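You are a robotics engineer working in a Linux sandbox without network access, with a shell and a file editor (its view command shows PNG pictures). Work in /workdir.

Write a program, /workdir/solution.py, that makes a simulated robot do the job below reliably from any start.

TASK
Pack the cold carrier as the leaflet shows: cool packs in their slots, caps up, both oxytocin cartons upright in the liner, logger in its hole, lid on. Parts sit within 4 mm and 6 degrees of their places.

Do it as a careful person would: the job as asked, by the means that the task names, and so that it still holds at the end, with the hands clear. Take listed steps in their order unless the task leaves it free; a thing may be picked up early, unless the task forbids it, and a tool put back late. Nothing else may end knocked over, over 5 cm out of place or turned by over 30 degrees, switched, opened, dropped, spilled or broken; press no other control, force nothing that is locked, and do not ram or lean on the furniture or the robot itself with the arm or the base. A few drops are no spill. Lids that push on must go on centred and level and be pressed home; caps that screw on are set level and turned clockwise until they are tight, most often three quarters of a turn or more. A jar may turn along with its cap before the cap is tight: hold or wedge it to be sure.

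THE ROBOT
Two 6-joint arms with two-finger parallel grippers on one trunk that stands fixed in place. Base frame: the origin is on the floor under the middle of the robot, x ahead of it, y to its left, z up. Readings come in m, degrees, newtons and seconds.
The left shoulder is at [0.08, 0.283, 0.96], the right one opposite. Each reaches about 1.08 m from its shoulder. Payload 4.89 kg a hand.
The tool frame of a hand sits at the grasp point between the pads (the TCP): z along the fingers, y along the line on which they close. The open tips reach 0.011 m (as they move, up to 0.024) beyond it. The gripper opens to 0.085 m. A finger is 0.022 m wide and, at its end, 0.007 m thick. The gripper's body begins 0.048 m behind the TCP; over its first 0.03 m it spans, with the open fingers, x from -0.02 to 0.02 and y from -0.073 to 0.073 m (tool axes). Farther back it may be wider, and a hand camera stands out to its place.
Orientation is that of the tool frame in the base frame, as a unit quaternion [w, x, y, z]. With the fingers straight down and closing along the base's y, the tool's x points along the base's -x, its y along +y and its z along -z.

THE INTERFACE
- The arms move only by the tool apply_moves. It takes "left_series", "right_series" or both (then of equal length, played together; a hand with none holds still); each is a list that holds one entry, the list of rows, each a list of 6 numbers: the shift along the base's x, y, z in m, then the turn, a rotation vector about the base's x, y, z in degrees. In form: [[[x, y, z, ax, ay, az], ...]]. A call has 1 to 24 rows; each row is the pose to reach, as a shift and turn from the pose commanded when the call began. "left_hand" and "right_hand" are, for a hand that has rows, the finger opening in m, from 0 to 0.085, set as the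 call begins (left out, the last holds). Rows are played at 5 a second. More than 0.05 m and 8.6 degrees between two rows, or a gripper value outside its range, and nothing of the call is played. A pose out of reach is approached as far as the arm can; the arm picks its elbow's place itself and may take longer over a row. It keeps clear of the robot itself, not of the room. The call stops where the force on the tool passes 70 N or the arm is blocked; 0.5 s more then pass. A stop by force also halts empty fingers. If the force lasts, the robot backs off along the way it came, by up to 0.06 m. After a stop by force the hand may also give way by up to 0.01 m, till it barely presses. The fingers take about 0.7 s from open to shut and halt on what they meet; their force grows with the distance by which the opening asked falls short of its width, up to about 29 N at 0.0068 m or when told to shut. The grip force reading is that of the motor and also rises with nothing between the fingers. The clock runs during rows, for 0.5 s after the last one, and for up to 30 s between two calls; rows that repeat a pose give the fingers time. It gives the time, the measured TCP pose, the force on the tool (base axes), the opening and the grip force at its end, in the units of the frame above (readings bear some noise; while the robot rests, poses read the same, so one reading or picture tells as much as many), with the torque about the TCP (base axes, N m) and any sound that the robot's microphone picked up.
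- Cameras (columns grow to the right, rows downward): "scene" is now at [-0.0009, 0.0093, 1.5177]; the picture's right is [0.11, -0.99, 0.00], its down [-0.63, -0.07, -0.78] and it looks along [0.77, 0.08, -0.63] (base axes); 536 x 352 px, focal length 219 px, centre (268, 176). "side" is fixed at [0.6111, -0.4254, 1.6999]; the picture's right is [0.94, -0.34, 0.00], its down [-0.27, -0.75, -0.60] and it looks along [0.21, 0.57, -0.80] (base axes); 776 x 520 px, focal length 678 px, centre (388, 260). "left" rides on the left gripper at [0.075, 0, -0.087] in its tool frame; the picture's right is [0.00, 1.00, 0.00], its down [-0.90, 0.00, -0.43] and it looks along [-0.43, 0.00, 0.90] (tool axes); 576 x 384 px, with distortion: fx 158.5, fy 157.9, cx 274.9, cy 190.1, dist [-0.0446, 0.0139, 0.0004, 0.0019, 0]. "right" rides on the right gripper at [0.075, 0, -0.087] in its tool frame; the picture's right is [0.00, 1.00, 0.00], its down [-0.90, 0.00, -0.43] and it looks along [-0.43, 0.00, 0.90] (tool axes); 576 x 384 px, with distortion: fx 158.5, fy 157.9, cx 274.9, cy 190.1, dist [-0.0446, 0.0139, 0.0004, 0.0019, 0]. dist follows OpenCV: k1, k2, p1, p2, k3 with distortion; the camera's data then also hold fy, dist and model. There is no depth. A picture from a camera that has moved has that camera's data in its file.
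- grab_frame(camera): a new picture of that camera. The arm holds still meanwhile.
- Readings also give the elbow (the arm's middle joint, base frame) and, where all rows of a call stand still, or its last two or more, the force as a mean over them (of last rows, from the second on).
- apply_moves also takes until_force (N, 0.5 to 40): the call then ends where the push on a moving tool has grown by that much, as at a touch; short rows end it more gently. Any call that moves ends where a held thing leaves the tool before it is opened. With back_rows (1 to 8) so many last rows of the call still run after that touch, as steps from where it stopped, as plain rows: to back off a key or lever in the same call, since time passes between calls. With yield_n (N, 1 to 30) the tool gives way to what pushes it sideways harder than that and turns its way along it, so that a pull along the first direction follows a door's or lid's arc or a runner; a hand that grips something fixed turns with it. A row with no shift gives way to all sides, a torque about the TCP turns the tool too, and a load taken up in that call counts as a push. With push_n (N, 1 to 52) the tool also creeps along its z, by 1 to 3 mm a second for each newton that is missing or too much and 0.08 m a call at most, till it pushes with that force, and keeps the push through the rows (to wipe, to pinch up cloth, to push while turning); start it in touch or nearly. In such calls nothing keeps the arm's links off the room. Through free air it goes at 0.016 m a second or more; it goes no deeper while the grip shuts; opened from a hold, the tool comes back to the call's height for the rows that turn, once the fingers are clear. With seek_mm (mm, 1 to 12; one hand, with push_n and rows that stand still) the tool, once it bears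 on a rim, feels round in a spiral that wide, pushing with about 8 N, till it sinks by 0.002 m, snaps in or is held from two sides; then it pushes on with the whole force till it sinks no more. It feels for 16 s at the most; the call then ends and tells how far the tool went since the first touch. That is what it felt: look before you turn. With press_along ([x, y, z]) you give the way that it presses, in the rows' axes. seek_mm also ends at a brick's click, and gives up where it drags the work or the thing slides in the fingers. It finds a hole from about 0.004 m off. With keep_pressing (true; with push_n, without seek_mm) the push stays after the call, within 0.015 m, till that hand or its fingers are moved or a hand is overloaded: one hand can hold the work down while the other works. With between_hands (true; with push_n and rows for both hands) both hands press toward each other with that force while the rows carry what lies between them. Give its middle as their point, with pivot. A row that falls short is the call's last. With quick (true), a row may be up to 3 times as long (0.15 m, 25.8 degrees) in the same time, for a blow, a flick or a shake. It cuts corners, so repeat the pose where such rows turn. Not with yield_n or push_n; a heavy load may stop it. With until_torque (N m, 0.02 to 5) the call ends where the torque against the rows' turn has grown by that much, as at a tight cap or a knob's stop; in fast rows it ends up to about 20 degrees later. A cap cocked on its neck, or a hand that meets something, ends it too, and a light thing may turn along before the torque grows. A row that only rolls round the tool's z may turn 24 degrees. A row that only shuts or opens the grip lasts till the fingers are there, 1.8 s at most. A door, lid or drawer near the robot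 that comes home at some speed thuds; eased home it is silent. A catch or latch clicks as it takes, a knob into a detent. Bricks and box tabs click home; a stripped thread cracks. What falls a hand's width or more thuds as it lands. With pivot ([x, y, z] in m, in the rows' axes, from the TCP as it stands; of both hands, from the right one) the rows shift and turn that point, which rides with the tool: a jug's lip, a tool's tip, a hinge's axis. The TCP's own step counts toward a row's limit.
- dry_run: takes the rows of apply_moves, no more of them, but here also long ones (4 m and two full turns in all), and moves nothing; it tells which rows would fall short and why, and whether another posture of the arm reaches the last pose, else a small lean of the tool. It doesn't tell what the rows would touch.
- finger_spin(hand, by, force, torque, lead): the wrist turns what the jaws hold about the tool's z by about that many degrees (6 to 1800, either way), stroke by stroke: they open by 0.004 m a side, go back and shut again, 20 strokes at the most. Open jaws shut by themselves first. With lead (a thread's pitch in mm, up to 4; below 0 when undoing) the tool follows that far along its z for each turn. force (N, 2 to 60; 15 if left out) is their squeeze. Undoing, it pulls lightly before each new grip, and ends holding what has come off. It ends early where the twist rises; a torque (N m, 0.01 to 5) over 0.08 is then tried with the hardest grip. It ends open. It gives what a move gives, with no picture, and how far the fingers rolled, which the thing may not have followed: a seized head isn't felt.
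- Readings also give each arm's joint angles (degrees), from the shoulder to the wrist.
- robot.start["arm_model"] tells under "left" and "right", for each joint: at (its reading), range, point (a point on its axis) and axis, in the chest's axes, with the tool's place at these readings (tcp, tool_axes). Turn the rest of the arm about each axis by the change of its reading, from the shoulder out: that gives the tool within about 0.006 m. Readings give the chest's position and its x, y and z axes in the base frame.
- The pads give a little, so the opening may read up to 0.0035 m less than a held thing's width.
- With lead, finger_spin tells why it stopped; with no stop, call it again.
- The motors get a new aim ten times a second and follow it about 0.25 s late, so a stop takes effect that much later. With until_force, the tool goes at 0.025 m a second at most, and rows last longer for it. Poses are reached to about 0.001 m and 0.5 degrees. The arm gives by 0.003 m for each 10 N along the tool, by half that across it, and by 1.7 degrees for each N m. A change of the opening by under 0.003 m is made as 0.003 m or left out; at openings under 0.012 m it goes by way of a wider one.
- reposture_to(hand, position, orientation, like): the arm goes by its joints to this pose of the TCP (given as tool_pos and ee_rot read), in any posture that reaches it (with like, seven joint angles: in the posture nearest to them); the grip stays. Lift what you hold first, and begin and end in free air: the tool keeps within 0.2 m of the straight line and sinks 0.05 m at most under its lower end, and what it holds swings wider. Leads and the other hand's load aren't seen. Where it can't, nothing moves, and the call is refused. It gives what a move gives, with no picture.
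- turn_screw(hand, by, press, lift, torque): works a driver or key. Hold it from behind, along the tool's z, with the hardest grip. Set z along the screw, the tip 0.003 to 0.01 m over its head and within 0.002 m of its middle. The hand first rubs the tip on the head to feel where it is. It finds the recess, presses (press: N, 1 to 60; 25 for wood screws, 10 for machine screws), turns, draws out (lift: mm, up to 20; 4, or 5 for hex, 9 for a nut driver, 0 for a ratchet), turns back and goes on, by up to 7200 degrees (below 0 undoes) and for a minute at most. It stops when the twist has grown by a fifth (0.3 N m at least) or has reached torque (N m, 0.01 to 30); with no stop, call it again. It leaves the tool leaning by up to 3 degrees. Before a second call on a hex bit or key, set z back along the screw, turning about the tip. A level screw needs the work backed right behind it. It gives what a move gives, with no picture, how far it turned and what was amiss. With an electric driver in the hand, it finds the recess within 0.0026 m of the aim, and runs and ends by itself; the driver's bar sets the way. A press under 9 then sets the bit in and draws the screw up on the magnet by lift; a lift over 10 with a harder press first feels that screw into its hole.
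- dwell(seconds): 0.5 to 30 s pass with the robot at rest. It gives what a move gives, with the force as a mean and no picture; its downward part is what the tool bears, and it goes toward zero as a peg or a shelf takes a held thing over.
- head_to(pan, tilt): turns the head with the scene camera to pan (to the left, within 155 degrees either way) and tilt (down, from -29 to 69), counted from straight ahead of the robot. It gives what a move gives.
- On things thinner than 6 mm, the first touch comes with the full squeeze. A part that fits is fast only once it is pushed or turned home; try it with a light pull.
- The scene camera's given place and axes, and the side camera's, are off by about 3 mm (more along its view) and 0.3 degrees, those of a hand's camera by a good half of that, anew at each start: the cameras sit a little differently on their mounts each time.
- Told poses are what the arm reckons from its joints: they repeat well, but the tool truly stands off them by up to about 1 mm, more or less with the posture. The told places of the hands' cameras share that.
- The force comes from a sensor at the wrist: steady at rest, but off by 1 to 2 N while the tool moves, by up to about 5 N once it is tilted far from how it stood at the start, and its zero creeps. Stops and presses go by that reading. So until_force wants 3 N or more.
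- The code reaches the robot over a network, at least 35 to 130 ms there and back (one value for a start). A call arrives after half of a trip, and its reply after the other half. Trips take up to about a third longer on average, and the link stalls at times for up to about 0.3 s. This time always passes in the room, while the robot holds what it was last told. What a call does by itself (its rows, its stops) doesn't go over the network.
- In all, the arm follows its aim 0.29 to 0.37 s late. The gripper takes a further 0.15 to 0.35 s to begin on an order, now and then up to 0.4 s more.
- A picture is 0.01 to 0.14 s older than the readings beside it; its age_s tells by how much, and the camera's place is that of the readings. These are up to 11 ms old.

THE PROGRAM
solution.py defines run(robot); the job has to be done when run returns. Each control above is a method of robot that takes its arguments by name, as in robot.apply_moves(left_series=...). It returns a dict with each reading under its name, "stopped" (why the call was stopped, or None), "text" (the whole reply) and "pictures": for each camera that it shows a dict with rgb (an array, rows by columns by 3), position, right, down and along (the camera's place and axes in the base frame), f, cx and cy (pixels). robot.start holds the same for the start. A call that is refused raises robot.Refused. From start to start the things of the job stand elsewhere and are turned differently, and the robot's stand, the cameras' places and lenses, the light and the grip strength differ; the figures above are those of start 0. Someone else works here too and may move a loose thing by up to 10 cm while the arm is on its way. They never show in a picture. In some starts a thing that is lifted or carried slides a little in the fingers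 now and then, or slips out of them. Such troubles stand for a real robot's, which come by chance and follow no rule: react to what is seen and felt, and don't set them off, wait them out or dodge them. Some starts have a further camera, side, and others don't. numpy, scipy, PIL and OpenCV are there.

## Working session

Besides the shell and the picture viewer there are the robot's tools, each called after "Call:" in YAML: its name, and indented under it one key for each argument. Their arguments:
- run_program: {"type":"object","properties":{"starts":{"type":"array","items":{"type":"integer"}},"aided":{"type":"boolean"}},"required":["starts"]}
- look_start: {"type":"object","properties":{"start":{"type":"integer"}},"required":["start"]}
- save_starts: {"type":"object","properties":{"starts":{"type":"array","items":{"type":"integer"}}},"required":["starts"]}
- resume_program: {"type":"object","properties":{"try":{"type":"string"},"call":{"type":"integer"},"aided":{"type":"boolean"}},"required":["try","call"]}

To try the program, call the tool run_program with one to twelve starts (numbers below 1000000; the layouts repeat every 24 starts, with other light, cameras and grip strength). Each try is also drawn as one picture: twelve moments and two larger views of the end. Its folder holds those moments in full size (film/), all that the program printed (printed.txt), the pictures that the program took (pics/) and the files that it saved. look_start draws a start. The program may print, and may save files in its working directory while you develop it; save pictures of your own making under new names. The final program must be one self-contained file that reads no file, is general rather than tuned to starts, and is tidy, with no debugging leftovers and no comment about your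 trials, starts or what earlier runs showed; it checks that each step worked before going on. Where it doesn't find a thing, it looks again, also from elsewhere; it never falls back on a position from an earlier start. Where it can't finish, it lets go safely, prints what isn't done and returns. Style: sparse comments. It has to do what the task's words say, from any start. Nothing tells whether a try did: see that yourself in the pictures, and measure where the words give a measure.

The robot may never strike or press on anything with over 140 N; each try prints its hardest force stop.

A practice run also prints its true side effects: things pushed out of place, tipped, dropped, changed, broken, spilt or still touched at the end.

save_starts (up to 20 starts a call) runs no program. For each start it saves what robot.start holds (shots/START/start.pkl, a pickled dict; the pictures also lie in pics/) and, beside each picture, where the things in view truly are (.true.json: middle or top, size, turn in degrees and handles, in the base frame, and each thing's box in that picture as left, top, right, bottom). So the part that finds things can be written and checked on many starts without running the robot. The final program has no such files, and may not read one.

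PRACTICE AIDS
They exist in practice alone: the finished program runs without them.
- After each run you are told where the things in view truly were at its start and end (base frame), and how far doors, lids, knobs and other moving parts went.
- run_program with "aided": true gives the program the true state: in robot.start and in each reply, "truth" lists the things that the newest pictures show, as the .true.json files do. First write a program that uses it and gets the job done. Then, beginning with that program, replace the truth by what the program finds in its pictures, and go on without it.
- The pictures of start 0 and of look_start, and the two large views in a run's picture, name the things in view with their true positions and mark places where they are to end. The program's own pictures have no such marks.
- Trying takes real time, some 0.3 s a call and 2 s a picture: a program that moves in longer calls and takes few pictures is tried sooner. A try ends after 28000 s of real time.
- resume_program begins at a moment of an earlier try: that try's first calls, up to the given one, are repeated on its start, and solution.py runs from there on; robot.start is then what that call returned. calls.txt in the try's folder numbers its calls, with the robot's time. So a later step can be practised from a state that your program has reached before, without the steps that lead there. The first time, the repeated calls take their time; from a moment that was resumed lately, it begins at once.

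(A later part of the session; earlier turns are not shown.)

View /workdir/view/m.png

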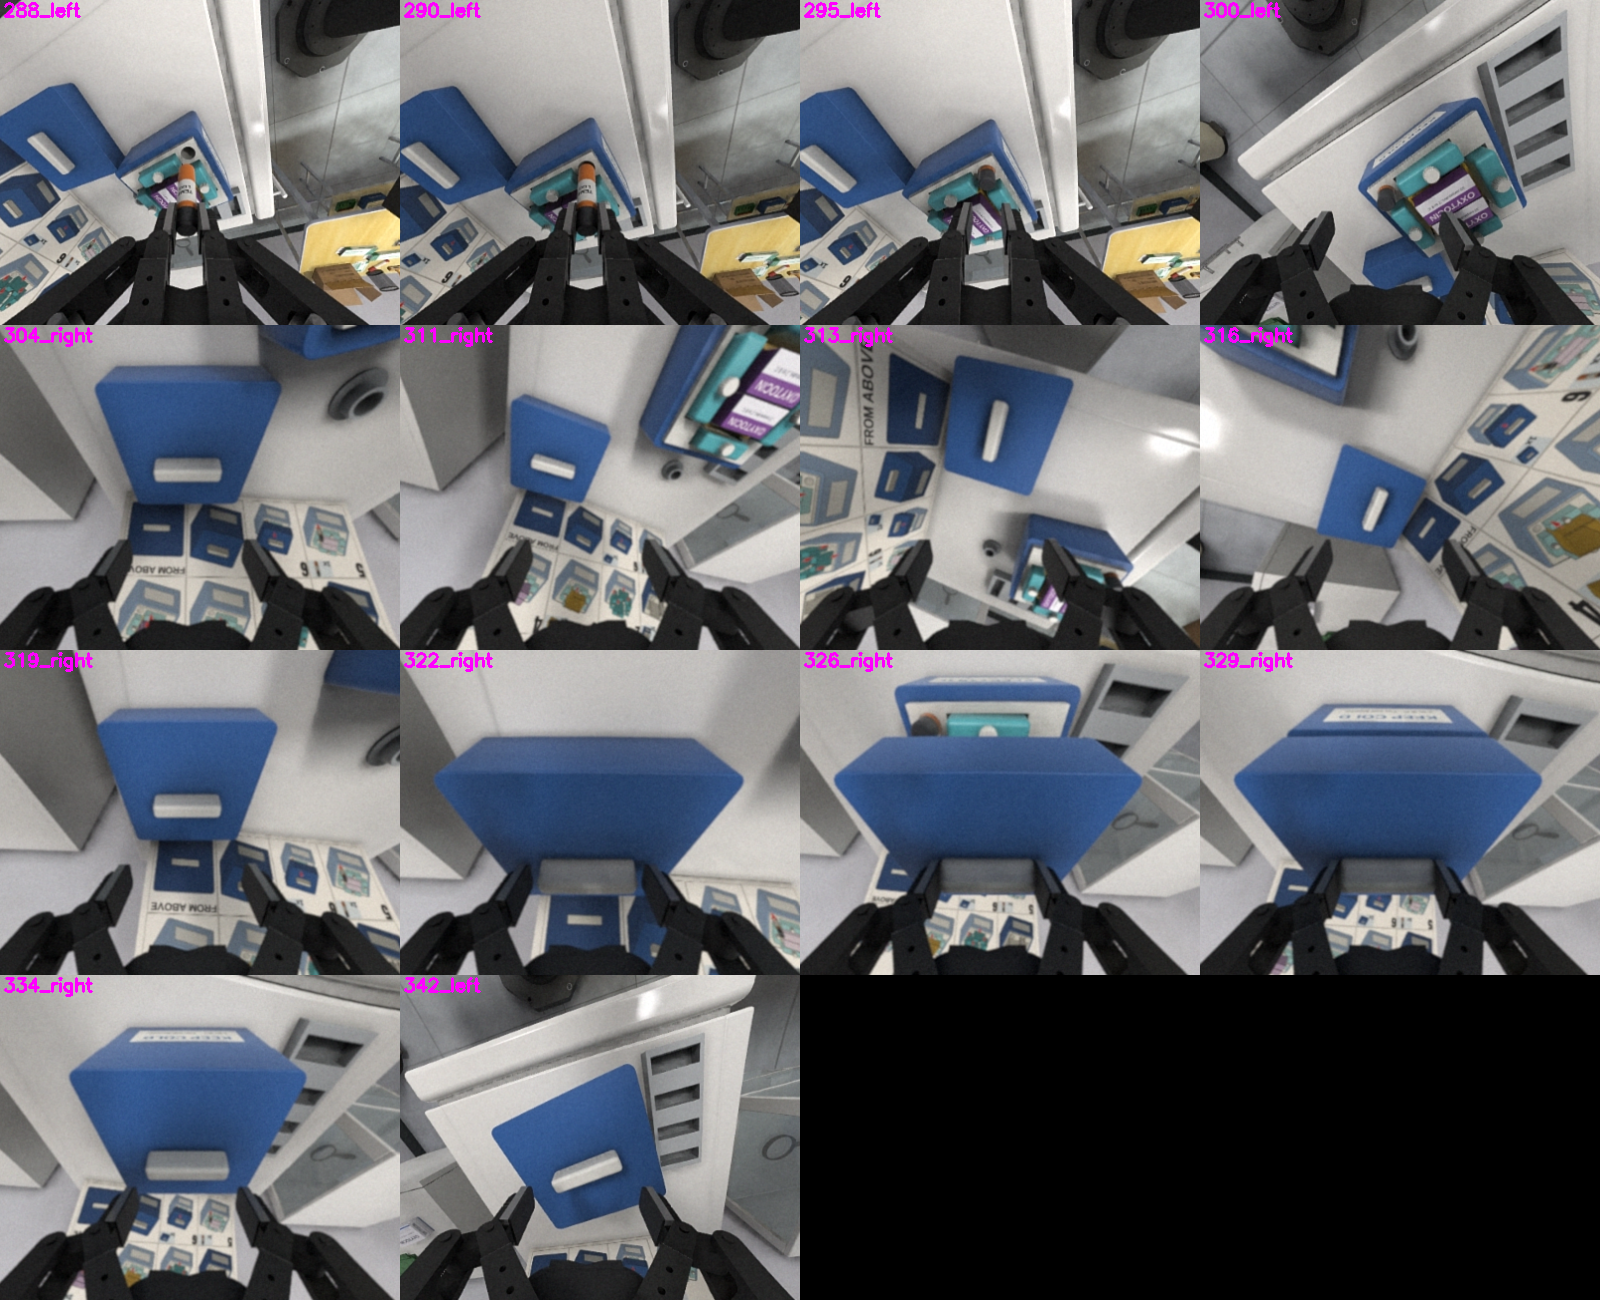

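Call:
run_program:
  starts: [92,93,94,95,96,97,98,99,100,101,102,103]

```text
start 92: the program ran to its end; ended at 425 s after 216 calls; force stops 0; side effects: none; picture: runs/030_start92/film.png
truly, at the start (base frame, m): cold carrier middle [0.748, 0.068, 0.897], turned -75.0 degrees; cool pack middle [0.756, 0.262, 0.907], turned -94.0 degrees; cool pack middle [0.807, 0.258, 0.907], turned -94.0 degrees; cool pack middle [0.859, 0.254, 0.907], turned -94.0 degrees; cool pack middle [0.911, 0.25, 0.907], turned -94.0 degrees; liner cup middle [0.727, -0.083, 0.893], turned -101.0 degrees; purple oxytocin carton middle [0.793, -0.183, 0.9], turned -12.0 degrees; purple oxytocin carton middle [0.805, -0.099, 0.9], turned -87.0 degrees; temperature logger middle [0.888, 0.086, 0.896], turned -89.0 degrees; carrier lid middle [0.92, -0.114, 0.886], turned -89.0 degrees
truly, at the end (base frame, m): cold carrier middle [0.748, 0.068, 0.897], turned -74.0 degrees; cool pack middle [0.702, 0.056, 0.917], turned -74.0 degrees; cool pack middle [0.736, 0.112, 0.917], turned -164.0 degrees; cool pack middle [0.793, 0.081, 0.917], turned -75.0 degrees; cool pack middle [0.76, 0.023, 0.917], turned -165.0 degrees; liner cup middle [0.747, 0.068, 0.907], turned -164.0 degrees; purple oxytocin carton middle [0.734, 0.063, 0.918], turned -74.0 degrees; purple oxytocin carton middle [0.762, 0.073, 0.918], turned -74.0 degrees; temperature logger middle [0.714, 0.008, 0.926], turned -33.0 degrees; carrier lid middle [0.748, 0.067, 0.972], turned -74.0 degrees
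Trying again: the lid has left the fingers

start 93: the program ran to its end; ended at 391 s after 195 calls; force stops 0; side effects: none; picture: runs/030_start93/film.png
truly, at the start (base frame, m): cold carrier middle [0.758, 0.051, 0.897], turned -87.0 degrees; cool pack middle [0.692, 0.236, 0.907], turned -99.0 degrees; cool pack middle [0.743, 0.228, 0.907], turned -99.0 degrees; cool pack middle [0.794, 0.22, 0.907], turned -99.0 degrees; cool pack middle [0.846, 0.212, 0.907], turned -99.0 degrees; liner cup middle [0.718, -0.091, 0.893], turned -82.0 degrees; purple oxytocin carton middle [0.726, -0.171, 0.9], turned 27.0 degrees; purple oxytocin carton middle [0.871, -0.003, 0.9], turned -91.0 degrees; temperature logger middle [0.93, 0.212, 0.896], turned -105.0 degrees; carrier lid middle [0.914, -0.135, 0.886], turned -90.0 degrees; cool pack stand middle [0.769, 0.224, 0.862], turned -99.0 degrees
truly, at the end (base frame, m): cold carrier middle [0.758, 0.051, 0.897], turned -87.0 degrees; cool pack middle [0.711, 0.049, 0.917], turned -88.0 degrees; cool pack middle [0.756, 0.098, 0.917], turned -177.0 degrees; cool pack middle [0.761, 0.004, 0.917], turned -177.0 degrees; cool pack middle [0.805, 0.054, 0.917], turned -87.0 degrees; liner cup middle [0.758, 0.051, 0.907], turned -87.0 degrees; purple oxytocin carton middle [0.743, 0.05, 0.918], turned -86.0 degrees; purple oxytocin carton middle [0.772, 0.05, 0.918], turned -87.0 degrees; temperature logger middle [0.711, 0.001, 0.926], turned -53.0 degrees; carrier lid middle [0.758, 0.051, 0.972], turned -87.0 degrees; cool pack stand middle [0.769, 0.224, 0.862], turned -99.0 degrees

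start 94: the program ran to its end; ended at 406 s after 196 calls; force stops 0; side effects: none; picture: runs/030_start94/film.png
truly, at the start (base frame, m): cold carrier middle [0.747, 0.07, 0.897], turned -102.0 degrees; cool pack middle [0.709, 0.252, 0.907], turned -89.0 degrees; cool pack middle [0.761, 0.252, 0.907], turned -89.0 degrees; cool pack middle [0.813, 0.253, 0.907], turned -89.0 degrees; cool pack middle [0.865, 0.253, 0.907], turned -89.0 degrees; liner cup middle [0.707, -0.09, 0.893], turned -73.0 degrees; purple oxytocin carton middle [0.76, -0.169, 0.9], turned 2.0 degrees; purple oxytocin carton middle [0.793, -0.078, 0.9], turned -104.0 degrees; temperature logger middle [0.88, 0.052, 0.896], turned -95.0 degrees; carrier lid middle [0.933, -0.078, 0.886], turned -98.0 degrees; cool pack stand middle [0.787, 0.252, 0.862], turned -89.0 degrees
truly, at the end (base frame, m): cold carrier middle [0.747, 0.07, 0.897], turned -102.0 degrees; cool pack middle [0.702, 0.081, 0.917], turned -102.0 degrees; cool pack middle [0.738, 0.024, 0.917], turned 168.0 degrees; cool pack middle [0.758, 0.116, 0.917], turned 167.0 degrees; cool pack middle [0.793, 0.061, 0.917], turned -102.0 degrees; liner cup middle [0.747, 0.071, 0.907], turned 78.0 degrees; purple oxytocin carton middle [0.732, 0.074, 0.918], turned -103.0 degrees; purple oxytocin carton middle [0.762, 0.069, 0.918], turned -102.0 degrees; temperature logger middle [0.689, 0.033, 0.926], turned -39.0 degrees; carrier lid middle [0.747, 0.07, 0.972], turned -102.0 degrees; cool pack stand middle [0.787, 0.252, 0.862], turned -89.0 degrees

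start 95: the program ran to its end; ended at 435 s after 214 calls; force stops 0; side effects: none; picture: runs/030_start95/film.png
truly, at the start (base frame, m): cold carrier middle [0.805, 0.088, 0.897], turned -92.0 degrees; cool pack middle [0.741, 0.259, 0.907], turned -97.0 degrees; cool pack middle [0.793, 0.253, 0.907], turned -97.0 degrees; cool pack middle [0.845, 0.246, 0.907], turned -97.0 degrees; cool pack middle [0.896, 0.24, 0.907], turned -97.0 degrees; liner cup middle [0.69, -0.04, 0.893], turned -95.0 degrees; purple oxytocin carton middle [0.707, -0.178, 0.9], turned -13.0 degrees; purple oxytocin carton middle [0.773, -0.127, 0.9], turned -102.0 degrees; temperature logger middle [0.944, 0.049, 0.896], turned -67.0 degrees; carrier lid middle [0.922, -0.1, 0.886], turned -88.0 degrees; cool pack stand middle [0.819, 0.249, 0.862], turned -97.0 degrees
truly, at the end (base frame, m): cold carrier middle [0.805, 0.088, 0.897], turned -92.0 degrees; cool pack middle [0.758, 0.09, 0.917], turned -93.0 degrees; cool pack middle [0.807, 0.134, 0.917], turned 179.0 degrees; cool pack middle [0.852, 0.087, 0.917], turned -91.0 degrees; cool pack middle [0.804, 0.041, 0.917], turned 179.0 degrees; liner cup middle [0.805, 0.089, 0.907], turned 178.0 degrees; purple oxytocin carton middle [0.79, 0.088, 0.918], turned -92.0 degrees; purple oxytocin carton middle [0.819, 0.088, 0.918], turned -92.0 degrees; temperature logger middle [0.755, 0.041, 0.926], turned -5.0 degrees; carrier lid middle [0.805, 0.087, 0.972], turned -92.0 degrees

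start 96: the program ran to its end; ended at 402 s after 200 calls; force stops 0; side effects: none; picture: runs/030_start96/film.png
truly, at the start (base frame, m): cold carrier middle [0.738, 0.085, 0.897], turned -84.0 degrees; cool pack middle [0.703, 0.244, 0.907], turned -90.0 degrees; cool pack middle [0.755, 0.243, 0.907], turned -90.0 degrees; cool pack middle [0.807, 0.243, 0.907], turned -90.0 degrees; cool pack middle [0.859, 0.243, 0.907], turned -90.0 degrees; liner cup middle [0.723, -0.078, 0.893], turned -67.0 degrees; purple oxytocin carton middle [0.797, -0.17, 0.9], turned 2.0 degrees; purple oxytocin carton middle [0.815, -0.085, 0.9], turned -87.0 degrees; temperature logger middle [0.919, 0.125, 0.896], turned -118.0 degrees; carrier lid middle [0.932, -0.071, 0.886], turned -92.0 degrees; cool pack stand middle [0.781, 0.243, 0.862], turned -90.0 degrees
truly, at the end (base frame, m): cold carrier middle [0.738, 0.085, 0.897], turned -84.0 degrees; cool pack middle [0.785, 0.09, 0.917], turned -84.0 degrees; cool pack middle [0.692, 0.08, 0.917], turned -84.0 degrees; cool pack middle [0.742, 0.038, 0.917], turned -174.0 degrees; cool pack middle [0.734, 0.132, 0.917], turned -174.0 degrees; liner cup middle [0.738, 0.084, 0.907], turned 96.0 degrees; purple oxytocin carton middle [0.723, 0.083, 0.918], turned -84.0 degrees; purple oxytocin carton middle [0.753, 0.086, 0.918], turned -82.0 degrees; temperature logger middle [0.695, 0.032, 0.926], turned -66.0 degrees; carrier lid middle [0.738, 0.084, 0.972], turned -84.0 degrees; cool pack stand middle [0.781, 0.243, 0.862], turned -90.0 degrees

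start 97: the program ran to its end; ended at 313 s after 108 calls; force stops 0; side effects: cc pack2 on the floor; picture: runs/030_start97/film.png
truly, at the start (base frame, m): cold carrier middle [0.758, 0.058, 0.897], turned -84.0 degrees; cool pack middle [0.713, 0.252, 0.907], turned -102.0 degrees; cool pack middle [0.764, 0.241, 0.907], turned -102.0 degrees; cool pack middle [0.815, 0.23, 0.907], turned -102.0 degrees; cool pack middle [0.866, 0.219, 0.907], turned -102.0 degrees; liner cup middle [0.712, -0.087, 0.893], turned -100.0 degrees; purple oxytocin carton middle [0.699, -0.192, 0.9], turned 3.0 degrees; purple oxytocin carton middle [0.788, -0.101, 0.9], turned -79.0 degrees; temperature logger middle [0.951, 0.152, 0.896], turned -72.0 degrees; carrier lid middle [0.932, -0.079, 0.886], turned -88.0 degrees; cool pack stand middle [0.789, 0.236, 0.862], turned -102.0 degrees
truly, at the end (base frame, m): cold carrier middle [0.758, 0.058, 0.897], turned -84.0 degrees; cool pack middle [0.712, 0.052, 0.917], turned -83.0 degrees; cool pack middle [-0.357, 0.498, 0.01], turned -31.0 degrees; cool pack middle [0.815, 0.23, 0.907], turned -102.0 degrees; cool pack middle [0.866, 0.219, 0.907], turned -102.0 degrees; liner cup middle [0.712, -0.087, 0.893], turned -100.0 degrees; purple oxytocin carton middle [0.699, -0.192, 0.9], turned 3.0 degrees; purple oxytocin carton middle [0.788, -0.101, 0.9], turned -79.0 degrees; temperature logger middle [0.951, 0.152, 0.896], turned -72.0 degrees; carrier lid middle [0.932, -0.079, 0.886], turned -88.0 degrees
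Trying again: the cool pack has left the fingers
Not done (the cool pack wasn't found); still to pack: cool pack, liner, carton, logger, lid

start 98: the program ran to its end; ended at 400 s after 196 calls; force stops 0; side effects: none; picture: runs/030_start98/film.png
truly, at the start (base frame, m): cold carrier middle [0.748, 0.095, 0.897], turned -74.0 degrees; cool pack middle [0.688, 0.245, 0.907], turned -84.0 degrees; cool pack middle [0.74, 0.25, 0.907], turned -84.0 degrees; cool pack middle [0.791, 0.256, 0.907], turned -84.0 degrees; cool pack middle [0.843, 0.261, 0.907], turned -84.0 degrees; liner cup middle [0.716, -0.06, 0.893], turned -101.0 degrees; purple oxytocin carton middle [0.781, -0.167, 0.9], turned 16.0 degrees; purple oxytocin carton middle [0.804, -0.091, 0.9], turned -101.0 degrees; temperature logger middle [0.938, 0.118, 0.896], turned -110.0 degrees; carrier lid middle [0.936, -0.008, 0.886], turned -96.0 degrees; cool pack stand middle [0.766, 0.253, 0.862], turned -84.0 degrees
truly, at the end (base frame, m): cold carrier middle [0.748, 0.095, 0.897], turned -74.0 degrees; cool pack middle [0.794, 0.107, 0.917], turned -73.0 degrees; cool pack middle [0.703, 0.083, 0.917], turned -74.0 degrees; cool pack middle [0.762, 0.049, 0.917], turned -165.0 degrees; cool pack middle [0.736, 0.14, 0.917], turned -164.0 degrees; liner cup middle [0.748, 0.095, 0.907], turned 16.0 degrees; purple oxytocin carton middle [0.733, 0.091, 0.918], turned -74.0 degrees; purple oxytocin carton middle [0.762, 0.098, 0.918], turned -74.0 degrees; temperature logger middle [0.714, 0.036, 0.926], turned -57.0 degrees; carrier lid middle [0.748, 0.094, 0.972], turned -74.0 degrees; cool pack stand middle [0.766, 0.253, 0.862], turned -84.0 degrees

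start 99: the program ran to its end; ended at 418 s after 202 calls; force stops 0; side effects: none; picture: runs/030_start99/film.png
truly, at the start (base frame, m): cold carrier middle [0.76, 0.054, 0.897], turned -98.0 degrees; cool pack middle [0.801, 0.239, 0.907], turned -81.0 degrees; cool pack middle [0.852, 0.247, 0.907], turned -81.0 degrees; cool pack middle [0.904, 0.255, 0.907], turned -81.0 degrees; cool pack middle [0.955, 0.263, 0.907], turned -81.0 degrees; liner cup middle [0.725, -0.089, 0.893], turned -85.0 degrees; purple oxytocin carton middle [0.729, -0.189, 0.9], turned -10.0 degrees; purple oxytocin carton middle [0.809, -0.148, 0.9], turned -76.0 degrees; temperature logger middle [0.887, 0.152, 0.896], turned -90.0 degrees; carrier lid middle [0.937, -0.049, 0.886], turned -91.0 degrees
truly, at the end (base frame, m): cold carrier middle [0.76, 0.054, 0.897], turned -98.0 degrees; cool pack middle [0.714, 0.06, 0.917], turned -98.0 degrees; cool pack middle [0.754, 0.006, 0.917], turned 172.0 degrees; cool pack middle [0.806, 0.049, 0.917], turned -98.0 degrees; cool pack middle [0.767, 0.1, 0.917], turned -8.0 degrees; liner cup middle [0.761, 0.054, 0.907], turned -98.0 degrees; purple oxytocin carton middle [0.745, 0.056, 0.918], turned -98.0 degrees; purple oxytocin carton middle [0.776, 0.053, 0.918], turned -97.0 degrees; temperature logger middle [0.705, 0.012, 0.926], turned -42.0 degrees; carrier lid middle [0.761, 0.054, 0.972], turned -98.0 degrees

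start 100: the program ran to its end; ended at 395 s after 199 calls; force stops 0; side effects: none; picture: runs/030_start100/film.png
truly, at the start (base frame, m): cold carrier middle [0.74, 0.05, 0.897], turned -87.0 degrees; cool pack middle [0.723, 0.256, 0.907], turned -106.0 degrees; cool pack middle [0.773, 0.241, 0.907], turned -106.0 degrees; cool pack middle [0.823, 0.227, 0.907], turned -106.0 degrees; cool pack middle [0.873, 0.212, 0.907], turned -106.0 degrees; liner cup middle [0.73, -0.091, 0.893], turned -80.0 degrees; purple oxytocin carton middle [0.763, -0.171, 0.9], turned -15.0 degrees; purple oxytocin carton middle [0.803, -0.104, 0.9], turned -89.0 degrees; temperature logger middle [0.974, 0.13, 0.896], turned -119.0 degrees; carrier lid middle [0.915, -0.028, 0.886], turned -94.0 degrees
truly, at the end (base frame, m): cold carrier middle [0.74, 0.05, 0.897], turned -87.0 degrees; cool pack middle [0.693, 0.047, 0.917], turned -88.0 degrees; cool pack middle [0.743, 0.003, 0.917], turned -178.0 degrees; cool pack middle [0.738, 0.097, 0.917], turned -178.0 degrees; cool pack middle [0.787, 0.052, 0.917], turned -87.0 degrees; liner cup middle [0.74, 0.05, 0.907], turned -87.0 degrees; purple oxytocin carton middle [0.725, 0.048, 0.918], turned -86.0 degrees; purple oxytocin carton middle [0.754, 0.049, 0.918], turned -87.0 degrees; temperature logger middle [0.694, -0.001, 0.926], turned -69.0 degrees; carrier lid middle [0.74, 0.049, 0.972], turned -87.0 degrees

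start 101: the program ran to its end; ended at 404 s after 203 calls; force stops 0; side effects: none; picture: runs/030_start101/film.png
truly, at the start (base frame, m): cold carrier middle [0.74, 0.062, 0.897], turned -82.0 degrees; cool pack middle [0.694, 0.22, 0.907], turned -86.0 degrees; cool pack middle [0.746, 0.223, 0.907], turned -86.0 degrees; cool pack middle [0.798, 0.226, 0.907], turned -86.0 degrees; cool pack middle [0.85, 0.23, 0.907], turned -86.0 degrees; liner cup middle [0.709, -0.092, 0.893], turned -73.0 degrees; purple oxytocin carton middle [0.776, -0.171, 0.9], turned 18.0 degrees; purple oxytocin carton middle [0.794, -0.071, 0.9], turned -88.0 degrees; temperature logger middle [0.919, 0.232, 0.896], turned -59.0 degrees; carrier lid middle [0.921, -0.084, 0.886], turned -87.0 degrees; cool pack stand middle [0.772, 0.225, 0.862], turned -86.0 degrees; logger stand middle [0.919, 0.232, 0.861], turned -59.0 degrees
truly, at the end (base frame, m): cold carrier middle [0.74, 0.062, 0.897], turned -82.0 degrees; cool pack middle [0.787, 0.069, 0.917], turned -82.0 degrees; cool pack middle [0.693, 0.056, 0.917], turned -83.0 degrees; cool pack middle [0.746, 0.015, 0.917], turned -173.0 degrees; cool pack middle [0.732, 0.108, 0.917], turned -173.0 degrees; liner cup middle [0.739, 0.062, 0.907], turned 98.0 degrees; purple oxytocin carton middle [0.725, 0.06, 0.918], turned -82.0 degrees; purple oxytocin carton middle [0.753, 0.064, 0.918], turned -82.0 degrees; temperature logger middle [0.698, 0.008, 0.926], turned -21.0 degrees; carrier lid middle [0.74, 0.062, 0.972], turned -82.0 degrees; cool pack stand middle [0.772, 0.225, 0.862], turned -86.0 degrees

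start 102: the program ran to its end; ended at 389 s after 196 calls; force stops 0; side effects: none; picture: runs/030_start102/film.png
truly, at the start (base frame, m): cold carrier middle [0.752, 0.092, 0.897], turned -82.0 degrees; cool pack middle [0.684, 0.252, 0.907], turned -94.0 degrees; cool pack middle [0.736, 0.249, 0.907], turned -94.0 degrees; cool pack middle [0.788, 0.245, 0.907], turned -94.0 degrees; cool pack middle [0.84, 0.241, 0.907], turned -94.0 degrees; liner cup middle [0.737, -0.051, 0.893], turned -92.0 degrees; purple oxytocin carton middle [0.714, -0.176, 0.9], turned -15.0 degrees; purple oxytocin carton middle [0.805, -0.1, 0.9], turned -90.0 degrees; temperature logger middle [0.911, 0.189, 0.896], turned -72.0 degrees; carrier lid middle [0.914, -0.108, 0.886], turned -87.0 degrees; cool pack stand middle [0.762, 0.247, 0.862], turned -94.0 degrees
truly, at the end (base frame, m): cold carrier middle [0.752, 0.092, 0.897], turned -82.0 degrees; cool pack middle [0.798, 0.099, 0.917], turned -81.0 degrees; cool pack middle [0.706, 0.086, 0.917], turned -82.0 degrees; cool pack middle [0.76, 0.046, 0.917], turned -172.0 degrees; cool pack middle [0.745, 0.138, 0.917], turned -172.0 degrees; liner cup middle [0.752, 0.093, 0.907], turned -82.0 degrees; purple oxytocin carton middle [0.738, 0.09, 0.918], turned -82.0 degrees; purple oxytocin carton middle [0.767, 0.094, 0.918], turned -80.0 degrees; temperature logger middle [0.711, 0.038, 0.926], turned -21.0 degrees; carrier lid middle [0.753, 0.092, 0.972], turned -82.0 degrees; cool pack stand middle [0.762, 0.247, 0.862], turned -94.0 degrees

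start 103: the program ran to its end; ended at 409 s after 202 calls; force stops 0; side effects: none; picture: runs/030_start103/film.png
truly, at the start (base frame, m): cold carrier middle [0.754, 0.052, 0.897], turned -82.0 degrees; cool pack middle [0.675, 0.203, 0.907], turned -90.0 degrees; cool pack middle [0.727, 0.203, 0.907], turned -90.0 degrees; cool pack middle [0.779, 0.204, 0.907], turned -90.0 degrees; cool pack middle [0.831, 0.204, 0.907], turned -90.0 degrees; liner cup middle [0.708, -0.091, 0.893], turned -84.0 degrees; purple oxytocin carton middle [0.713, -0.182, 0.9], turned 19.0 degrees; purple oxytocin carton middle [0.797, -0.131, 0.9], turned -75.0 degrees; temperature logger middle [0.882, 0.108, 0.896], turned -93.0 degrees; carrier lid middle [0.929, -0.069, 0.886], turned -91.0 degrees; cool pack stand middle [0.753, 0.204, 0.862], turned -90.0 degrees
truly, at the end (base frame, m): cold carrier middle [0.755, 0.052, 0.897], turned -82.0 degrees; cool pack middle [0.708, 0.045, 0.917], turned -82.0 degrees; cool pack middle [0.749, 0.098, 0.917], turned -172.0 degrees; cool pack middle [0.802, 0.059, 0.917], turned -82.0 degrees; cool pack middle [0.762, 0.005, 0.917], turned -172.0 degrees; liner cup middle [0.754, 0.051, 0.907], turned -82.0 degrees; purple oxytocin carton middle [0.739, 0.05, 0.918], turned -81.0 degrees; purple oxytocin carton middle [0.768, 0.054, 0.918], turned -82.0 degrees; temperature logger middle [0.713, -0.003, 0.926], turned -47.0 degrees; carrier lid middle [0.755, 0.052, 0.972], turned -82.0 degrees; cool pack stand middle [0.753, 0.204, 0.862], turned -90.0 degrees
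```

```bash
cd /workdir && cat dev/p1_geometry.py dev/p2_models.py dev/p4_hand.py
```

```text
"""Pack the cold carrier: cool packs, liner, cartons, logger, lid.

Each hand camera is calibrated on the carrier. Parts are found by colour and located by
fitting their outlines; grips are chosen for reach and clearance; each part is measured
again in the fingers, lowered by touch and checked in its seat.
"""
import contextlib
import copy
import functools
import itertools
from collections import namedtuple

import cv2
import numpy as np
from scipy.spatial.transform import Rotation

MM = 0.001
X, Y, Z = np.eye(3)
DOWN = np.diag([-1.0, 1.0, -1.0, 1.0])


# ---------------------------------------------------------------- poses

def frame(rot=np.eye(3), pos=(0, 0, 0)):
    t = np.eye(4)
    t[:3, :3], t[:3, 3] = rot, pos
    return t


def shift(x=0.0, y=0.0, z=0.0):
    return frame(pos=(x, y, z))


def turn(axis, degrees):
    return twist(np.r_[0, 0, 0, np.asarray(axis) * np.radians(degrees)])


def twist(v):
    return frame(cv2.Rodrigues(np.array(v[3:], float))[0], v[:3])


def inv(t):
    return frame(t[:3, :3].T, -t[:3, :3].T @ t[:3, 3])


def place(t, points):
    return points @ t[:3, :3].T + t[:3, 3]


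def rotvec(rot):
    return Rotation.from_matrix(rot[:3, :3]).as_rotvec()


def angle(a, b):
    return np.degrees(np.arccos(np.clip(np.dot(a, b), -1, 1)))


def heading(v):
    return np.degrees(np.arctan2(v[1], v[0]))


def unit(v):
    return v / np.maximum(np.linalg.norm(v, axis=-1, keepdims=True), 1e-12)


def raised(t, dz):
    return shift(z=dz) @ t


def at_height(t, z):
    return raised(t, z - t[2, 3])


def gap(a, b):
    """Distance and angle between two poses."""
    return np.linalg.norm(a[:3, 3] - b[:3, 3]), np.degrees(np.linalg.norm(rotvec(inv(a) @ b)))


def close(a, b, millimetres, degrees):
    distance, turned = gap(a, b)
    return distance < millimetres * MM and turned < degrees


def between(a, b, axis=Z, laps=0, bow=np.zeros(3), step=0.04):
    """Poses from a to b: axis swings the short way while the pose spins about it."""
    change = b @ inv(a)
    end = change[:3, :3] @ axis
    swing = unit(np.cross(axis, end)) * np.radians(angle(axis, end))
    spin = rotvec(twist(np.r_[0, 0, 0, -swing]) @ change) @ axis + 2 * np.pi * laps
    way = b[:3, 3] - a[:3, 3]
    rows = max((np.linalg.norm(way) + np.pi * np.linalg.norm(bow)) / step,
               np.degrees(np.linalg.norm(swing) + abs(spin)) / 8, 1)
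    return [frame((twist(np.r_[0, 0, 0, s * swing]) @ twist(np.r_[0, 0, 0, s * spin * axis]) @ a)[:3, :3],
                  a[:3, 3] + s * way + np.sin(np.pi * s) * bow)
            for s in np.linspace(0, 1, int(np.ceil(rows)) + 1)[1:]]


class Boxes:
    """Oriented boxes, each given as (pose of the middle, half sizes)."""

    def __init__(self, boxes):
        self.rot = np.array([t[:3, :3] for t, _ in boxes]).reshape(-1, 3, 3)
        self.mid = np.array([t[:3, 3] for t, _ in boxes]).reshape(-1, 3)
        self.half = np.array([h for _, h in boxes]).reshape(-1, 3)
        extent = (np.abs(self.rot) @ self.half[..., None])[..., 0]
        self.low, self.high = self.mid - extent, self.mid + extent

    def local(self, points, which=slice(None)):
        return (points[None] - self.mid[which, None]) @ self.rot[which]

    def distance(self, points, which=slice(None)):
        d = np.abs(self.local(points, which)) - self.half[which, None]
        outside = np.sqrt((np.maximum(d, 0) ** 2).sum(2))
        return (outside + np.minimum(d.max(2), 0)).min(0, initial=1.0)

    def crossing(self, starts, steps, which=slice(None), grow=0.0):
        """Where each line enters and leaves each box."""
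        start, step, half = self.local(starts, which), steps[None] @ self.rot[which], self.half[which, None] + grow
        step = np.where(np.abs(step) < 1e-9, 1e-9, step)
        a, b = (-half - start) / step, (half - start) / step
        return np.minimum(a, b).max(2), np.maximum(a, b).min(2)

    def hide(self, eye, points, beyond=-1.5 * MM):
        """Which rays from eye meet a box before they have passed their points by this much."""
        rays = points - eye
        enter, leave = self.crossing(eye[None], unit(rays))
        return ((enter < leave) & (enter > 0) & (enter < np.linalg.norm(rays, axis=1) + beyond)).any(0)

    def near(self, points, margin):
        """The points and boxes that may come within the margin of each other, or one under the other."""
        which = np.ones(len(self.mid), bool)
        for _ in range(2):
            if len(points):
                which &= (self.high + margin > points.min(0)).all(1)
                which &= (self.low - margin < points.max(0))[:, :2].all(1)
                points = points[points[:, 2] < self.high[which, 2].max(initial=0) + margin]
        return points, which

    def room(self, points, most=10 * MM):
        return self.distance(*self.near(points, most)).min(initial=most)

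    def rise(self, points, margin):
        """How far the points have to go up to clear every box by the margin."""
        points, which = self.near(points, margin)
        enter, leave = self.crossing(points, Z[None], which, margin)
        return leave[enter < leave].max(initial=0.0)


def box(x0, x1, y0, y1, z0, z1):
    """A box from its limits in millimetres."""
    lo, hi = np.array([x0, y0, z0]) * MM, np.array([x1, y1, z1]) * MM
    return frame(pos=(lo + hi) / 2), np.abs(hi - lo) / 2


def post(sx, sy, z0, z1):
    return box(-sx / 2, sx / 2, -sy / 2, sy / 2, z0, z1)


def moved(t, boxes, grow=0.0):
    return [(t @ m, h + grow) for m, h in boxes]


def skin(block, pitch):
    """Points on the faces of a box, with their normals and the area each stands for."""
    t, half = block
    points, normals, areas = [], [], []
    for k in range(3):
        i, j = (k + 1) % 3, (k + 2) % 3
        ni, nj = (max(1, int(np.ceil(2 * half[a] / pitch))) for a in (i, j))
        for side, u, v in itertools.product((-1, 1), range(ni), range(nj)):
            p = np.zeros(3)
            p[[i, j, k]] = (2 * u + 1) / ni - 1, (2 * v + 1) / nj - 1, side
            points.append(p * half)
            normals.append(side * t[:3, k])
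            areas.append(4 * half[i] * half[j] / (ni * nj))
    return place(t, np.array(points)), np.array(normals), np.array(areas)


def shell(block, pitch):
    """Points on the faces, edges and corners of a box."""
    t, half = block
    axes = [np.linspace(-1, 1, int(np.ceil(2 * h / pitch)) + 1) for h in half]
    grid = np.stack(np.meshgrid(*axes), -1).reshape(-1, 3)
    return place(t, grid[np.abs(grid).max(1) > 0.999] * half)


def hull(sx, sy, z0, z1, corner=0.0, edge=0.0, at=(0, 0)):
    """Vertices of a box with rounded upright corners and rounded top and bottom edges (mm)."""
    quarter = np.radians(np.linspace(0, 90, 7 if corner else 1))
    rings = np.radians(np.linspace(0, 90, 4 if edge else 1))
    points = []
    for a, b, qx, qy in itertools.product(quarter, rings, (-1, 1), (-1, 1)):
        r = corner - edge + edge * np.cos(b)
        x = at[0] + qx * (sx / 2 - corner + r * np.cos(a))
        y = at[1] + qy * (sy / 2 - corner + r * np.sin(a))
        rise = edge * (1 - np.sin(b))
        points += [(x, y, z0 + rise), (x, y, z1 - rise)]
    return np.array(points) * MM


def rod(diameter, z0, z1, edge=0.0, at=(0, 0)):
    return hull(diameter, diameter, z0, z1, diameter / 2, edge, at)


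# ---------------------------------------------------------------- the things

SAMPLES = 160


class Model:
    """One kind of thing, about the middle of its foot; sizes are in millimetres.

    faces: (box, colour, weight); a later box is painted over an earlier one.
    outlines: (convex points, colour inside, colour outside, way it faces, boxes that hide it, sure).
    key: (colour, height, radius) within which that colour shows from any side.
    symmetry: the turn after which it is the same again; twins: turns at which its outline is.
    holds: (turns of the jaws, width, half breadth and height range of the gripped faces).
    """

    def __init__(self, name, solids, faces, outlines, key, symmetry, twins=(0,), holds=(), stand=None):
        self.name, self.solids, self.holds, self.stand = name, solids, holds, stand
        self.symmetry, self.twins = symmetry, twins
        self.outlines = [(*o[:4], Boxes(o[4]), o[5]) for o in outlines]
        self.colour, self.key_height, self.key_radius = key[0], key[1] * MM, key[2] * MM
        self.shell = np.vstack([shell(b, 10 * MM) for b in solids])
        self.size = np.ptp(self.shell, axis=0)
        self.middle = np.array([0, 0, self.size[2] / 2])
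        self.corners = np.array([(x, y, 2) for x in (-1, 1) for y in (-1, 1)]) * self.size / 2
        rows = []
        for n, (block, _, weight) in enumerate(faces):
            points, normals, areas = skin(block, 3.1 * MM)
            over = Boxes([f[0] for f in faces[n + 1:]]).distance(points) < 0.3 * MM
            within = Boxes([f[0] for f in faces[:n]]).distance(points + 0.2 * MM * normals) < 0
            rows.append(np.c_[points, normals, areas * weight, np.full(len(areas), n)][~over & ~within])
        rows = np.random.default_rng(0).permutation(np.vstack(rows))
        rows = rows[np.lexsort((np.round(rows[:, 2] / self.size[2] * 5), *rows[:, 3:6].T, rows[:, 7]))]
        self.area = rows[:, 6].sum()
        rows = rows[np.searchsorted(np.cumsum(rows[:, 6]), (np.arange(SAMPLES) + 0.5) / SAMPLES * self.area)]
        self.points, self.normals = rows[:, :3], rows[:, 3:6]
        self.colours = np.array([faces[int(n)][1] for n in rows[:, 7]])


HOLE = (48.6, -48.6)
CARRIER = Model(
    "carrier", [post(148, 148, 0, 86), post(128, 128, 86, 94)],
    faces=[(post(144, 144, 0, 86), "blue", 0.5), (post(143, 143, 86, 86.1), "near blue", 3),
           (post(128, 128, 86, 94), "white", 1.5),
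           (post(116, 68, 94, 94.1), "white", 0), (post(68, 116, 94, 94.1), "white", 0),
           (post(100, 144.1, 23, 68), "white", 0), (post(144.1, 100, 23, 68), "white", 0)],
    outlines=[(hull(128.9, 128.9, 86, 93.6, 2.2), "white", "blue", None, [post(144, 144, 0, 85)], True),
              (hull(147.6, 147.6, 0.9, 86.5, 8.2, 0.7), "blue", None, None, [post(128, 128, 86, 94)], True),
              (hull(101.6, 0, 22.7, 69, at=(0, -74)), "white", "blue", -Y, [], False),
              (rod(19.5, 94, 94, at=HOLE), "dark", "white", Z, [], False)],
    key=("blue", 86, 72), symmetry=360, twins=(0, 90, 180, 270))
PACK = Model(
    "cool pack", [post(64, 20, 0, 98), post(13.6, 9, 98, 106), post(9, 13.6, 98, 106)],
    faces=[(post(62, 19, 0, 97), "teal", 1), (post(11, 11, 97, 106), "white", 3)],
    outlines=[(hull(63.6, 19.8, 0, 98.4, 4.2, 4.2), "teal", None, None, [post(18, 18, 98, 107)], True),
              (rod(14.1, 98, 106, 1), "white", "teal", None, [post(60, 17, 0, 97)], False)],
    key=("teal", 60, 3), symmetry=180, stand=post(80, 52, -4, 20),
    holds=[((90, 270), 64, 8, 3, 96), ((0, 180), 20, 29, 3, 96)])
LINER = Model(
    "liner", [post(66, 66, 0, 86)],
    faces=[(post(66, 66, 0, 86), "yellow", 1)],
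    outlines=[(hull(65.5, 65.5, 1.8, 86.3, 3), "yellow", None, None, [], True)],
    key=("yellow", 50, 3), symmetry=90, holds=[((0, 90, 180, 270), 66, 32, 0, 86)])
CARTON = Model(
    "carton", [post(57, 28, 0, 100)],
    faces=[(post(57, 28, 0, 45.5), "white", 0.4), (post(57, 28, 45.5, 100), "purple", 1),
           (post(57, 28, 100, 100.1), "purple", 0.5), (box(-28.5, 28.5, -14, 0, 100, 100.2), "white", 0.5)],
    outlines=[(hull(56.3, 27.5, 44.7, 100), "purple", None, None, [box(-32, 32, -17, 0, 97, 103)], True),
              (hull(59, 14.7, 100, 100, at=(0, -7.45)), "white", "purple", Z, [], False),
              (hull(57.5, 27.6, -0.5, 45.5), "white", None, None, [post(59, 30, 43, 100)], False)],
    key=("purple", 73, 8), symmetry=360, twins=(0, 180),
    holds=[((90, 270), 57, 14, 0, 100), ((0, 180), 28, 28, 0, 100)])
LOGGER = Model(
    "logger", [post(17.6, 17.6, 0, 84)],
    faces=[(post(13, 13, 0, 26), "orange", 1), (post(13, 13, 26, 59), "white", 0),
           (post(13, 13, 59, 64.5), "orange", 1), (post(13, 13, 64.5, 84), "dark", 1)],
    outlines=[(rod(17.6, 0, 64.5), "orange", None, None, [post(21, 21, 62, 84), post(21, 21, 27, 59)], True),
              (rod(17.5, 65.6, 83.4, 0.8), "dark", None, None, [], True)],
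    key=("orange", 45, 20), symmetry=0, stand=post(40, 40, -4, 14),
    holds=[(range(0, 360, 30), 17.6, 5, 0, 82)])
LID = Model(
    "lid", [post(148, 148, 0, 47), post(70, 16, 47, 72)],
    faces=[(post(144, 144, 0, 47), "blue", 1), (post(66, 14, 47, 72), "white", 3)],
    outlines=[(hull(147.3, 147.3, 0.4, 47.7, 8, 0.7), "blue", None, None, [post(72, 20, 48, 73)], True),
              (hull(70.5, 17.1, 45, 72.4, 5, 5), "white", "blue", None, [post(140, 140, 0, 50)], False)],
    key=("blue", 35, 25), symmetry=180, holds=[((90, 270), 70, 6, 48, 70), ((0, 180), 16, 30, 48, 70)])


def seat(x, y, z, yaw=0):
    return shift(x * MM, y * MM, z * MM) @ turn(Z, yaw)


# In the leaflet's order: the kind, its seats in the carrier, and the height of the seats' mouths.
STEPS = [(PACK, [seat(0, 47, 14), seat(47, 0, 14, 90), seat(-47, 0, 14, 90), seat(0, -47, 14)], 94 * MM),
         (LINER, [seat(0, 0, 14)], 94 * MM),
         (CARTON, [seat(0, 15, 18), seat(0, -15, 18)], 118 * MM),
         (LOGGER, [seat(*HOLE, 34)], 94 * MM),
         (LID, [seat(0, 0, 86)], 94 * MM)]


# ---------------------------------------------------------------- the hands

class Trouble(Exception):
    """A step didn't work out."""


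CAMERA, PADS = np.array([75, 0, -87]) * MM, shift(z=12 * MM)
HAND_BODY = [box(-38, 38, -38, 38, -150, -66), box(-56, -30, -18, 18, -122, -84), box(30, 97, -17, 17, -118, -83)]
WRIST = box(-55, 55, -55, 55, -330, -150)
OPENEST, SQUEEZE, SLACK = 85 * MM, 9 * MM, 7 * MM


def tip_reach(width):
    return np.interp(width / MM, [28, 57, 64, 85], [24, 20, 18, 11]) * MM


def jaws(width):
    """Boxes round the palm and the fingers, in the tool frame."""
    w, tip = width / 2 / MM, tip_reach(width) / MM
    finger = [(11, w, w + 7, tip - 6, tip), (11, w, w + 13, tip - 38, tip - 6),
              (20, w, w + 22, tip - 60, tip - 38), (20, w + 10, max(w + 33, 64), -100, tip - 44)]
    return [box(-20, 20, -38, 38, -70, -48)] + [
        box(-x, x, side * y0, side * y1, z0, z1) for side in (-1, 1) for x, y0, y1, z0, z1 in finger]


@functools.cache
def hand_shell(*widths):
    """Points on the hand at these openings (mm), in the tool frame."""
    blocks = HAND_BODY + [b for w in widths for b in jaws(w * MM)]
    return np.vstack([shell(b, 7.5 * MM if b[0][2, 3] > -15 * MM else 22 * MM) for b in blocks])


def hand_points(*widths):
    return hand_shell(*(round(w / MM) for w in widths))


class Hand:
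    """One arm: its reach, its motion and its camera."""

    def __init__(self, robot, name):
        self.robot, self.name, self.reading = robot, name, robot.start
        self.mount, self.held, self.held_width = np.eye(4), None, 0.0
        self.grip = self.taken = self.view = self.viewed_from = None
        camera = camera_pose(robot.start["pictures"][name])
        self.lever = (camera[:3, 3] - self.pose[:3, 3]) @ camera[:3, :3]
        arm = robot.start["arm_model"][name]
        point, axis = np.array(arm["point"]), np.array(arm["axis"])
        across = axis[1]
        self.base = point[0] + robot.start["chest position"]
        self.offset = (point[5] - point[0]) @ across
        self.length = sum(np.linalg.norm(np.cross(point[j] - point[i], across)) for i, j in ((1, 3), (3, 4)))
        self.link = np.linalg.norm(np.cross(point[5] - point[6], axis[6]))
        self.stem = abs((point[5] - arm["tcp"]) @ axis[6])
        self.roll_limit = min(np.abs(arm["range"][6])) - 7

    @property
    def pose(self):
        w, *v = self.reading[self.name + "_ee_rot"]
        return frame(Rotation.from_quat([*v, w]).as_matrix(), self.reading[self.name + "_tool_pos"])

    @property
    def width(self):
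        return self.reading[self.name + "_grip_width"]

    @property
    def gripping(self):
        return abs(self.width - self.held_width) < 4 * MM and self.reading[self.name + "_grasp_force"] > 8

    def points(self, *widths):
        """Points on the hand and on what it holds, in the tool frame."""
        own = hand_points(self.width, *widths)
        return np.vstack([own, place(self.grip, self.held.model.shell)]) if self.held else own

    def posture(self, tool):
        """How far the arm is stretched, its last joint's angle, and where its wrist joints are."""
        x, z = tool[:3, 0], tool[:3, 2]
        outer = tool[:3, 3] - self.stem * z - self.base
        bearing = np.arctan2(outer[1], outer[0]) - np.arcsin(self.offset / max(np.hypot(*outer[:2]), 0.2))
        across = np.array([-np.sin(bearing), np.cos(bearing), 0])
        link = unit(np.array([-z[2] * across[1], z[2] * across[0], z[0] * across[1] - z[1] * across[0]]))
        inner = outer - self.link * link
        wrist = inner - self.offset * across
        roll = np.degrees(np.arctan2(-link @ tool[:3, 1], -link @ x))
        return np.linalg.norm(wrist) / self.length, roll, np.array([outer, inner, wrist]) + self.base

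    def strain(self, tool, obstacles=None):
        """The cost of standing in this pose; infinite if the arm can't."""
        stretch, roll, wrist = self.posture(tool)
        if stretch > 0.987 or abs(roll) > self.roll_limit or obstacles and obstacles.distance(wrist).min() < 0.075:
            return np.inf
        lean = angle(tool[:3, 2], -Z)
        return lean / 50 + max(lean - 30, 0) / 10 + max(stretch - 0.955, 0) * 40 + abs(roll) / 400

    def play(self, poses, width=None, **options):
        """Move through the poses and come to rest; False if the way was cut short."""
        start, poses, stopped = self.pose, poses + poses[-1:] * 2, None
        if width is not None:
            options[self.name + "_hand"] = float(np.clip(width, 0, OPENEST))
        while poses and not stopped:
            count = len(poses) if len(poses) <= 22 else 19
            rows = [[*(p[:3, 3] - start[:3, 3]).tolist(), *np.degrees(rotvec(p @ inv(start))).tolist()]
                    for p in poses[:count]]
            try:
                self.reading = self.robot.apply_moves(**{self.name + "_series": [rows]}, **options)
            except self.robot.Refused as why:
                raise Trouble(f"a move was refused: {why}")
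            start, poses, stopped = poses[count - 1], poses[count:], self.reading["stopped"]
        if stopped:
            self.reading = self.robot.dwell(seconds=0.5)
        if self.held:
            thing = self.held
            thing.pose = self.pose @ self.grip
            if not self.gripping:
                thing.lost, self.held = True, None
                raise Trouble(f"the {thing.model.name} has left the fingers")
        return not stopped

    def line(self, goal, step=0.02, **options):
        return self.play(between(self.pose, goal, step=step), **options)

    def back_off(self):
        self.line(self.pose @ shift(z=-0.1))

    def open_to(self, width):
        self.play([self.pose] * 2, width)

    def hover(self, tool, ceiling, points=None):
        """The pose over this one at which hand and load are above the ceiling."""
        points = self.points() if points is None else points
        return raised(tool, max(ceiling - place(tool, points)[:, 2].min(), 0))

    def route(self, goal, ceiling, width=None):
        """A way above the ceiling that keeps the arm within its reach and its last joint's range."""
        start, points = self.pose, self.points(width or self.width)
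        back = unit((self.base - (start[:3, 3] + goal[:3, 3]) / 2) * [1, 1, 0])
        axes = [Z, start[:3, 2]] if self.held else [start[:3, 2]]
        floor = min([ceiling] + [place(t, points)[:, 2].min() for t in (start, goal)]) - 5 * MM
        most = max(0.99, self.posture(start)[0] + 0.003, self.posture(goal)[0] + 0.003)
        bows = [up * Z + pull * back for pull in (0, 0.06, 0.15) for up in (0, 0.03, 0.08)]
        for axis, bow, laps in itertools.product(axes, bows, (0, 1, -1)):
            path = between(start, goal, axis, laps, bow, 0.03 if self.held else 0.045)
            stretch, roll = np.array([self.posture(t)[:2] for t in [start] + path]).T
            if (stretch.max() < most and np.abs(np.diff(roll)).max() < 90
                    and all(place(t, points)[:, 2].min() > floor for t in path)):
                return path
        raise Trouble(f"the {self.name} hand finds no way")

    def lift(self, ceiling):
        goal = self.hover(self.pose, ceiling)
        if not close(goal, self.pose, 4, 1) and not self.line(goal):
            raise Trouble(f"the {self.name} hand was stopped on its way up")

    def travel(self, goal, ceiling, width=None):
        self.lift(ceiling)
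        goal = self.hover(goal, ceiling, self.points(width or self.width))
        if width is None and close(goal, self.pose, 3, 1.5):
            return
        if not self.play(self.route(goal, ceiling, width), width) or not close(self.pose, goal, 8, 4):
            raise Trouble(f"the {self.name} hand didn't get where it should")

    def vantage(self, target, distance, spin, lean):
        """A pose from which the camera sees the target, leaning outward as far as the reach needs."""
        outward = heading(target - self.base)
        for more in range(0, 50, 5):
            tool = turn(Z, outward) @ turn(Y, -lean - more) @ turn(Z, spin) @ DOWN
            tool[:3, 3] = target - tool[:3, :3] @ (distance * unit(Z - 0.2 * X) + CAMERA)
            if self.strain(tool) < np.inf and self.posture(tool)[0] < 0.97:
                return tool

    def look(self):
        view = View(self.robot.grab_frame(camera=self.name)["pictures"][self.name])
        view.told[:3, 3] = self.pose[:3, 3] + view.told[:3, :3] @ self.lever
        view.pose = view.told @ self.mount
        view.blind = view.cover(moved(self.pose, jaws(self.width) + HAND_BODY[:1]), 2)
        self.view, self.viewed_from = view, self.pose
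        return view

    def would_see(self, tool, points):
        """Which of the points would show from this pose, past the held thing."""
        points = place(self.viewed_from @ inv(tool), points)
        load = Boxes(moved(self.viewed_from @ self.grip, self.held.model.solids, 3 * MM))
        return self.view.shows(self.view.project(points)) & ~load.hide(self.view.eye, points)

    def calibrate(self, views, guess, height_spread):
        """Find the camera's mount from views of the carrier; returns the carrier's pose, or None."""
        sigma = np.r_[spread(2.5, 2.5, 3, 0.3, 0.3, 0.3), spread(20, 20, height_spread, 0.1, 0.1, 20)]

        def solution(x):
            return twist(x[:6] * sigma[:6]), guess @ twist(x[6:12] * sigma[6:])

        def errors(x):
            mount, pose = solution(x)
            return np.concatenate([m.error(pose, m.view.told @ mount) for m in matches])

        x, pose = np.zeros(13), guess
        for reach in (5, 4, 3, 2, 2):
            matches = [Match(v, CARRIER, pose, Others(), reach) for v in views]
            x = settle(errors, x, reach / 3)[0]
            self.mount, pose = solution(x)
            for view in views:
                view.pose = view.told @ self.mount
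        shares = [(np.abs(m.error(pose)) < 1).sum() / max(m.tried, 1) for m in matches]
        if min(shares) > 0.3 and np.median(shares) > 0.65:
            return pose
```

```bash
cd /workdir && cat runs/030_start97/calls.txt | sed -n 40,80p; ls runs/030_start97 runs/030_start97/film; ls runs/030_start97/pics | grep png | tr '\n' ' '
```

```text
40 98.9 s apply_moves
41 101.5 s apply_moves
42 104.3 s apply_moves
43 104.5 s grab_frame
44 106.9 s apply_moves
45 107.0 s grab_frame
46 108.5 s apply_moves
47 113.1 s apply_moves
48 115.9 s apply_moves
49 118.2 s apply_moves
50 120.0 s apply_moves
51 120.1 s grab_frame
52 122.7 s apply_moves
53 122.9 s grab_frame
54 124.4 s apply_moves
55 127.8 s apply_moves
56 127.9 s grab_frame
57 130.2 s apply_moves
58 131.9 s apply_moves
59 133.1 s dwell
60 134.7 s apply_moves
61 134.8 s grab_frame
62 138.3 s apply_moves
63 138.4 s grab_frame
64 143.1 s apply_moves
65 144.9 s apply_moves
66 145.1 s grab_frame
67 155.0 s apply_moves
68 158.2 s apply_moves
69 158.4 s grab_frame
70 160.2 s apply_moves
71 160.4 s grab_frame
72 164.1 s apply_moves
73 167.3 s apply_moves
74 167.4 s grab_frame
75 169.5 s apply_moves
76 169.6 s grab_frame
77 189.3 s apply_moves
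78 189.5 s grab_frame
79 191.3 s apply_moves
80 191.5 s grab_frame
runs/030_start97:
calls.txt
film
film.png
pics
printed.txt
solution.py

runs/030_start97/film:
00_0s.png
01_19s.png
02_35s.png
03_56s.png
04_76s.png
05_99s.png
06_120s.png
07_135s.png
08_164s.png
09_228s.png
10_266s.png
11_313s.png
000_left.png 000_right.png 000_scene.png 000_side.png 003_scene.png 006_left.png 008_left.png 011_left.png 013_left.png 016_left.png 022_right.png 024_right.png 027_right.png 029_right.png 032_right.png 035_right.png 037_right.png 041_left.png 044_left.png 047_left.png 050_left.png 056_left.png 058_left.png 066_left.png 068_left.png 072_left.png 078_left.png 080_left.png 084_left.png 088_right.png 090_right.png 094_left.png 096_left.png 099_left.png 101_left.png 104_right.png 107_right.png 111_right.png 113_right.png 116_left.png 119_left.png 123_left.png 125_left.png 130_right.png 132_right.png 
```

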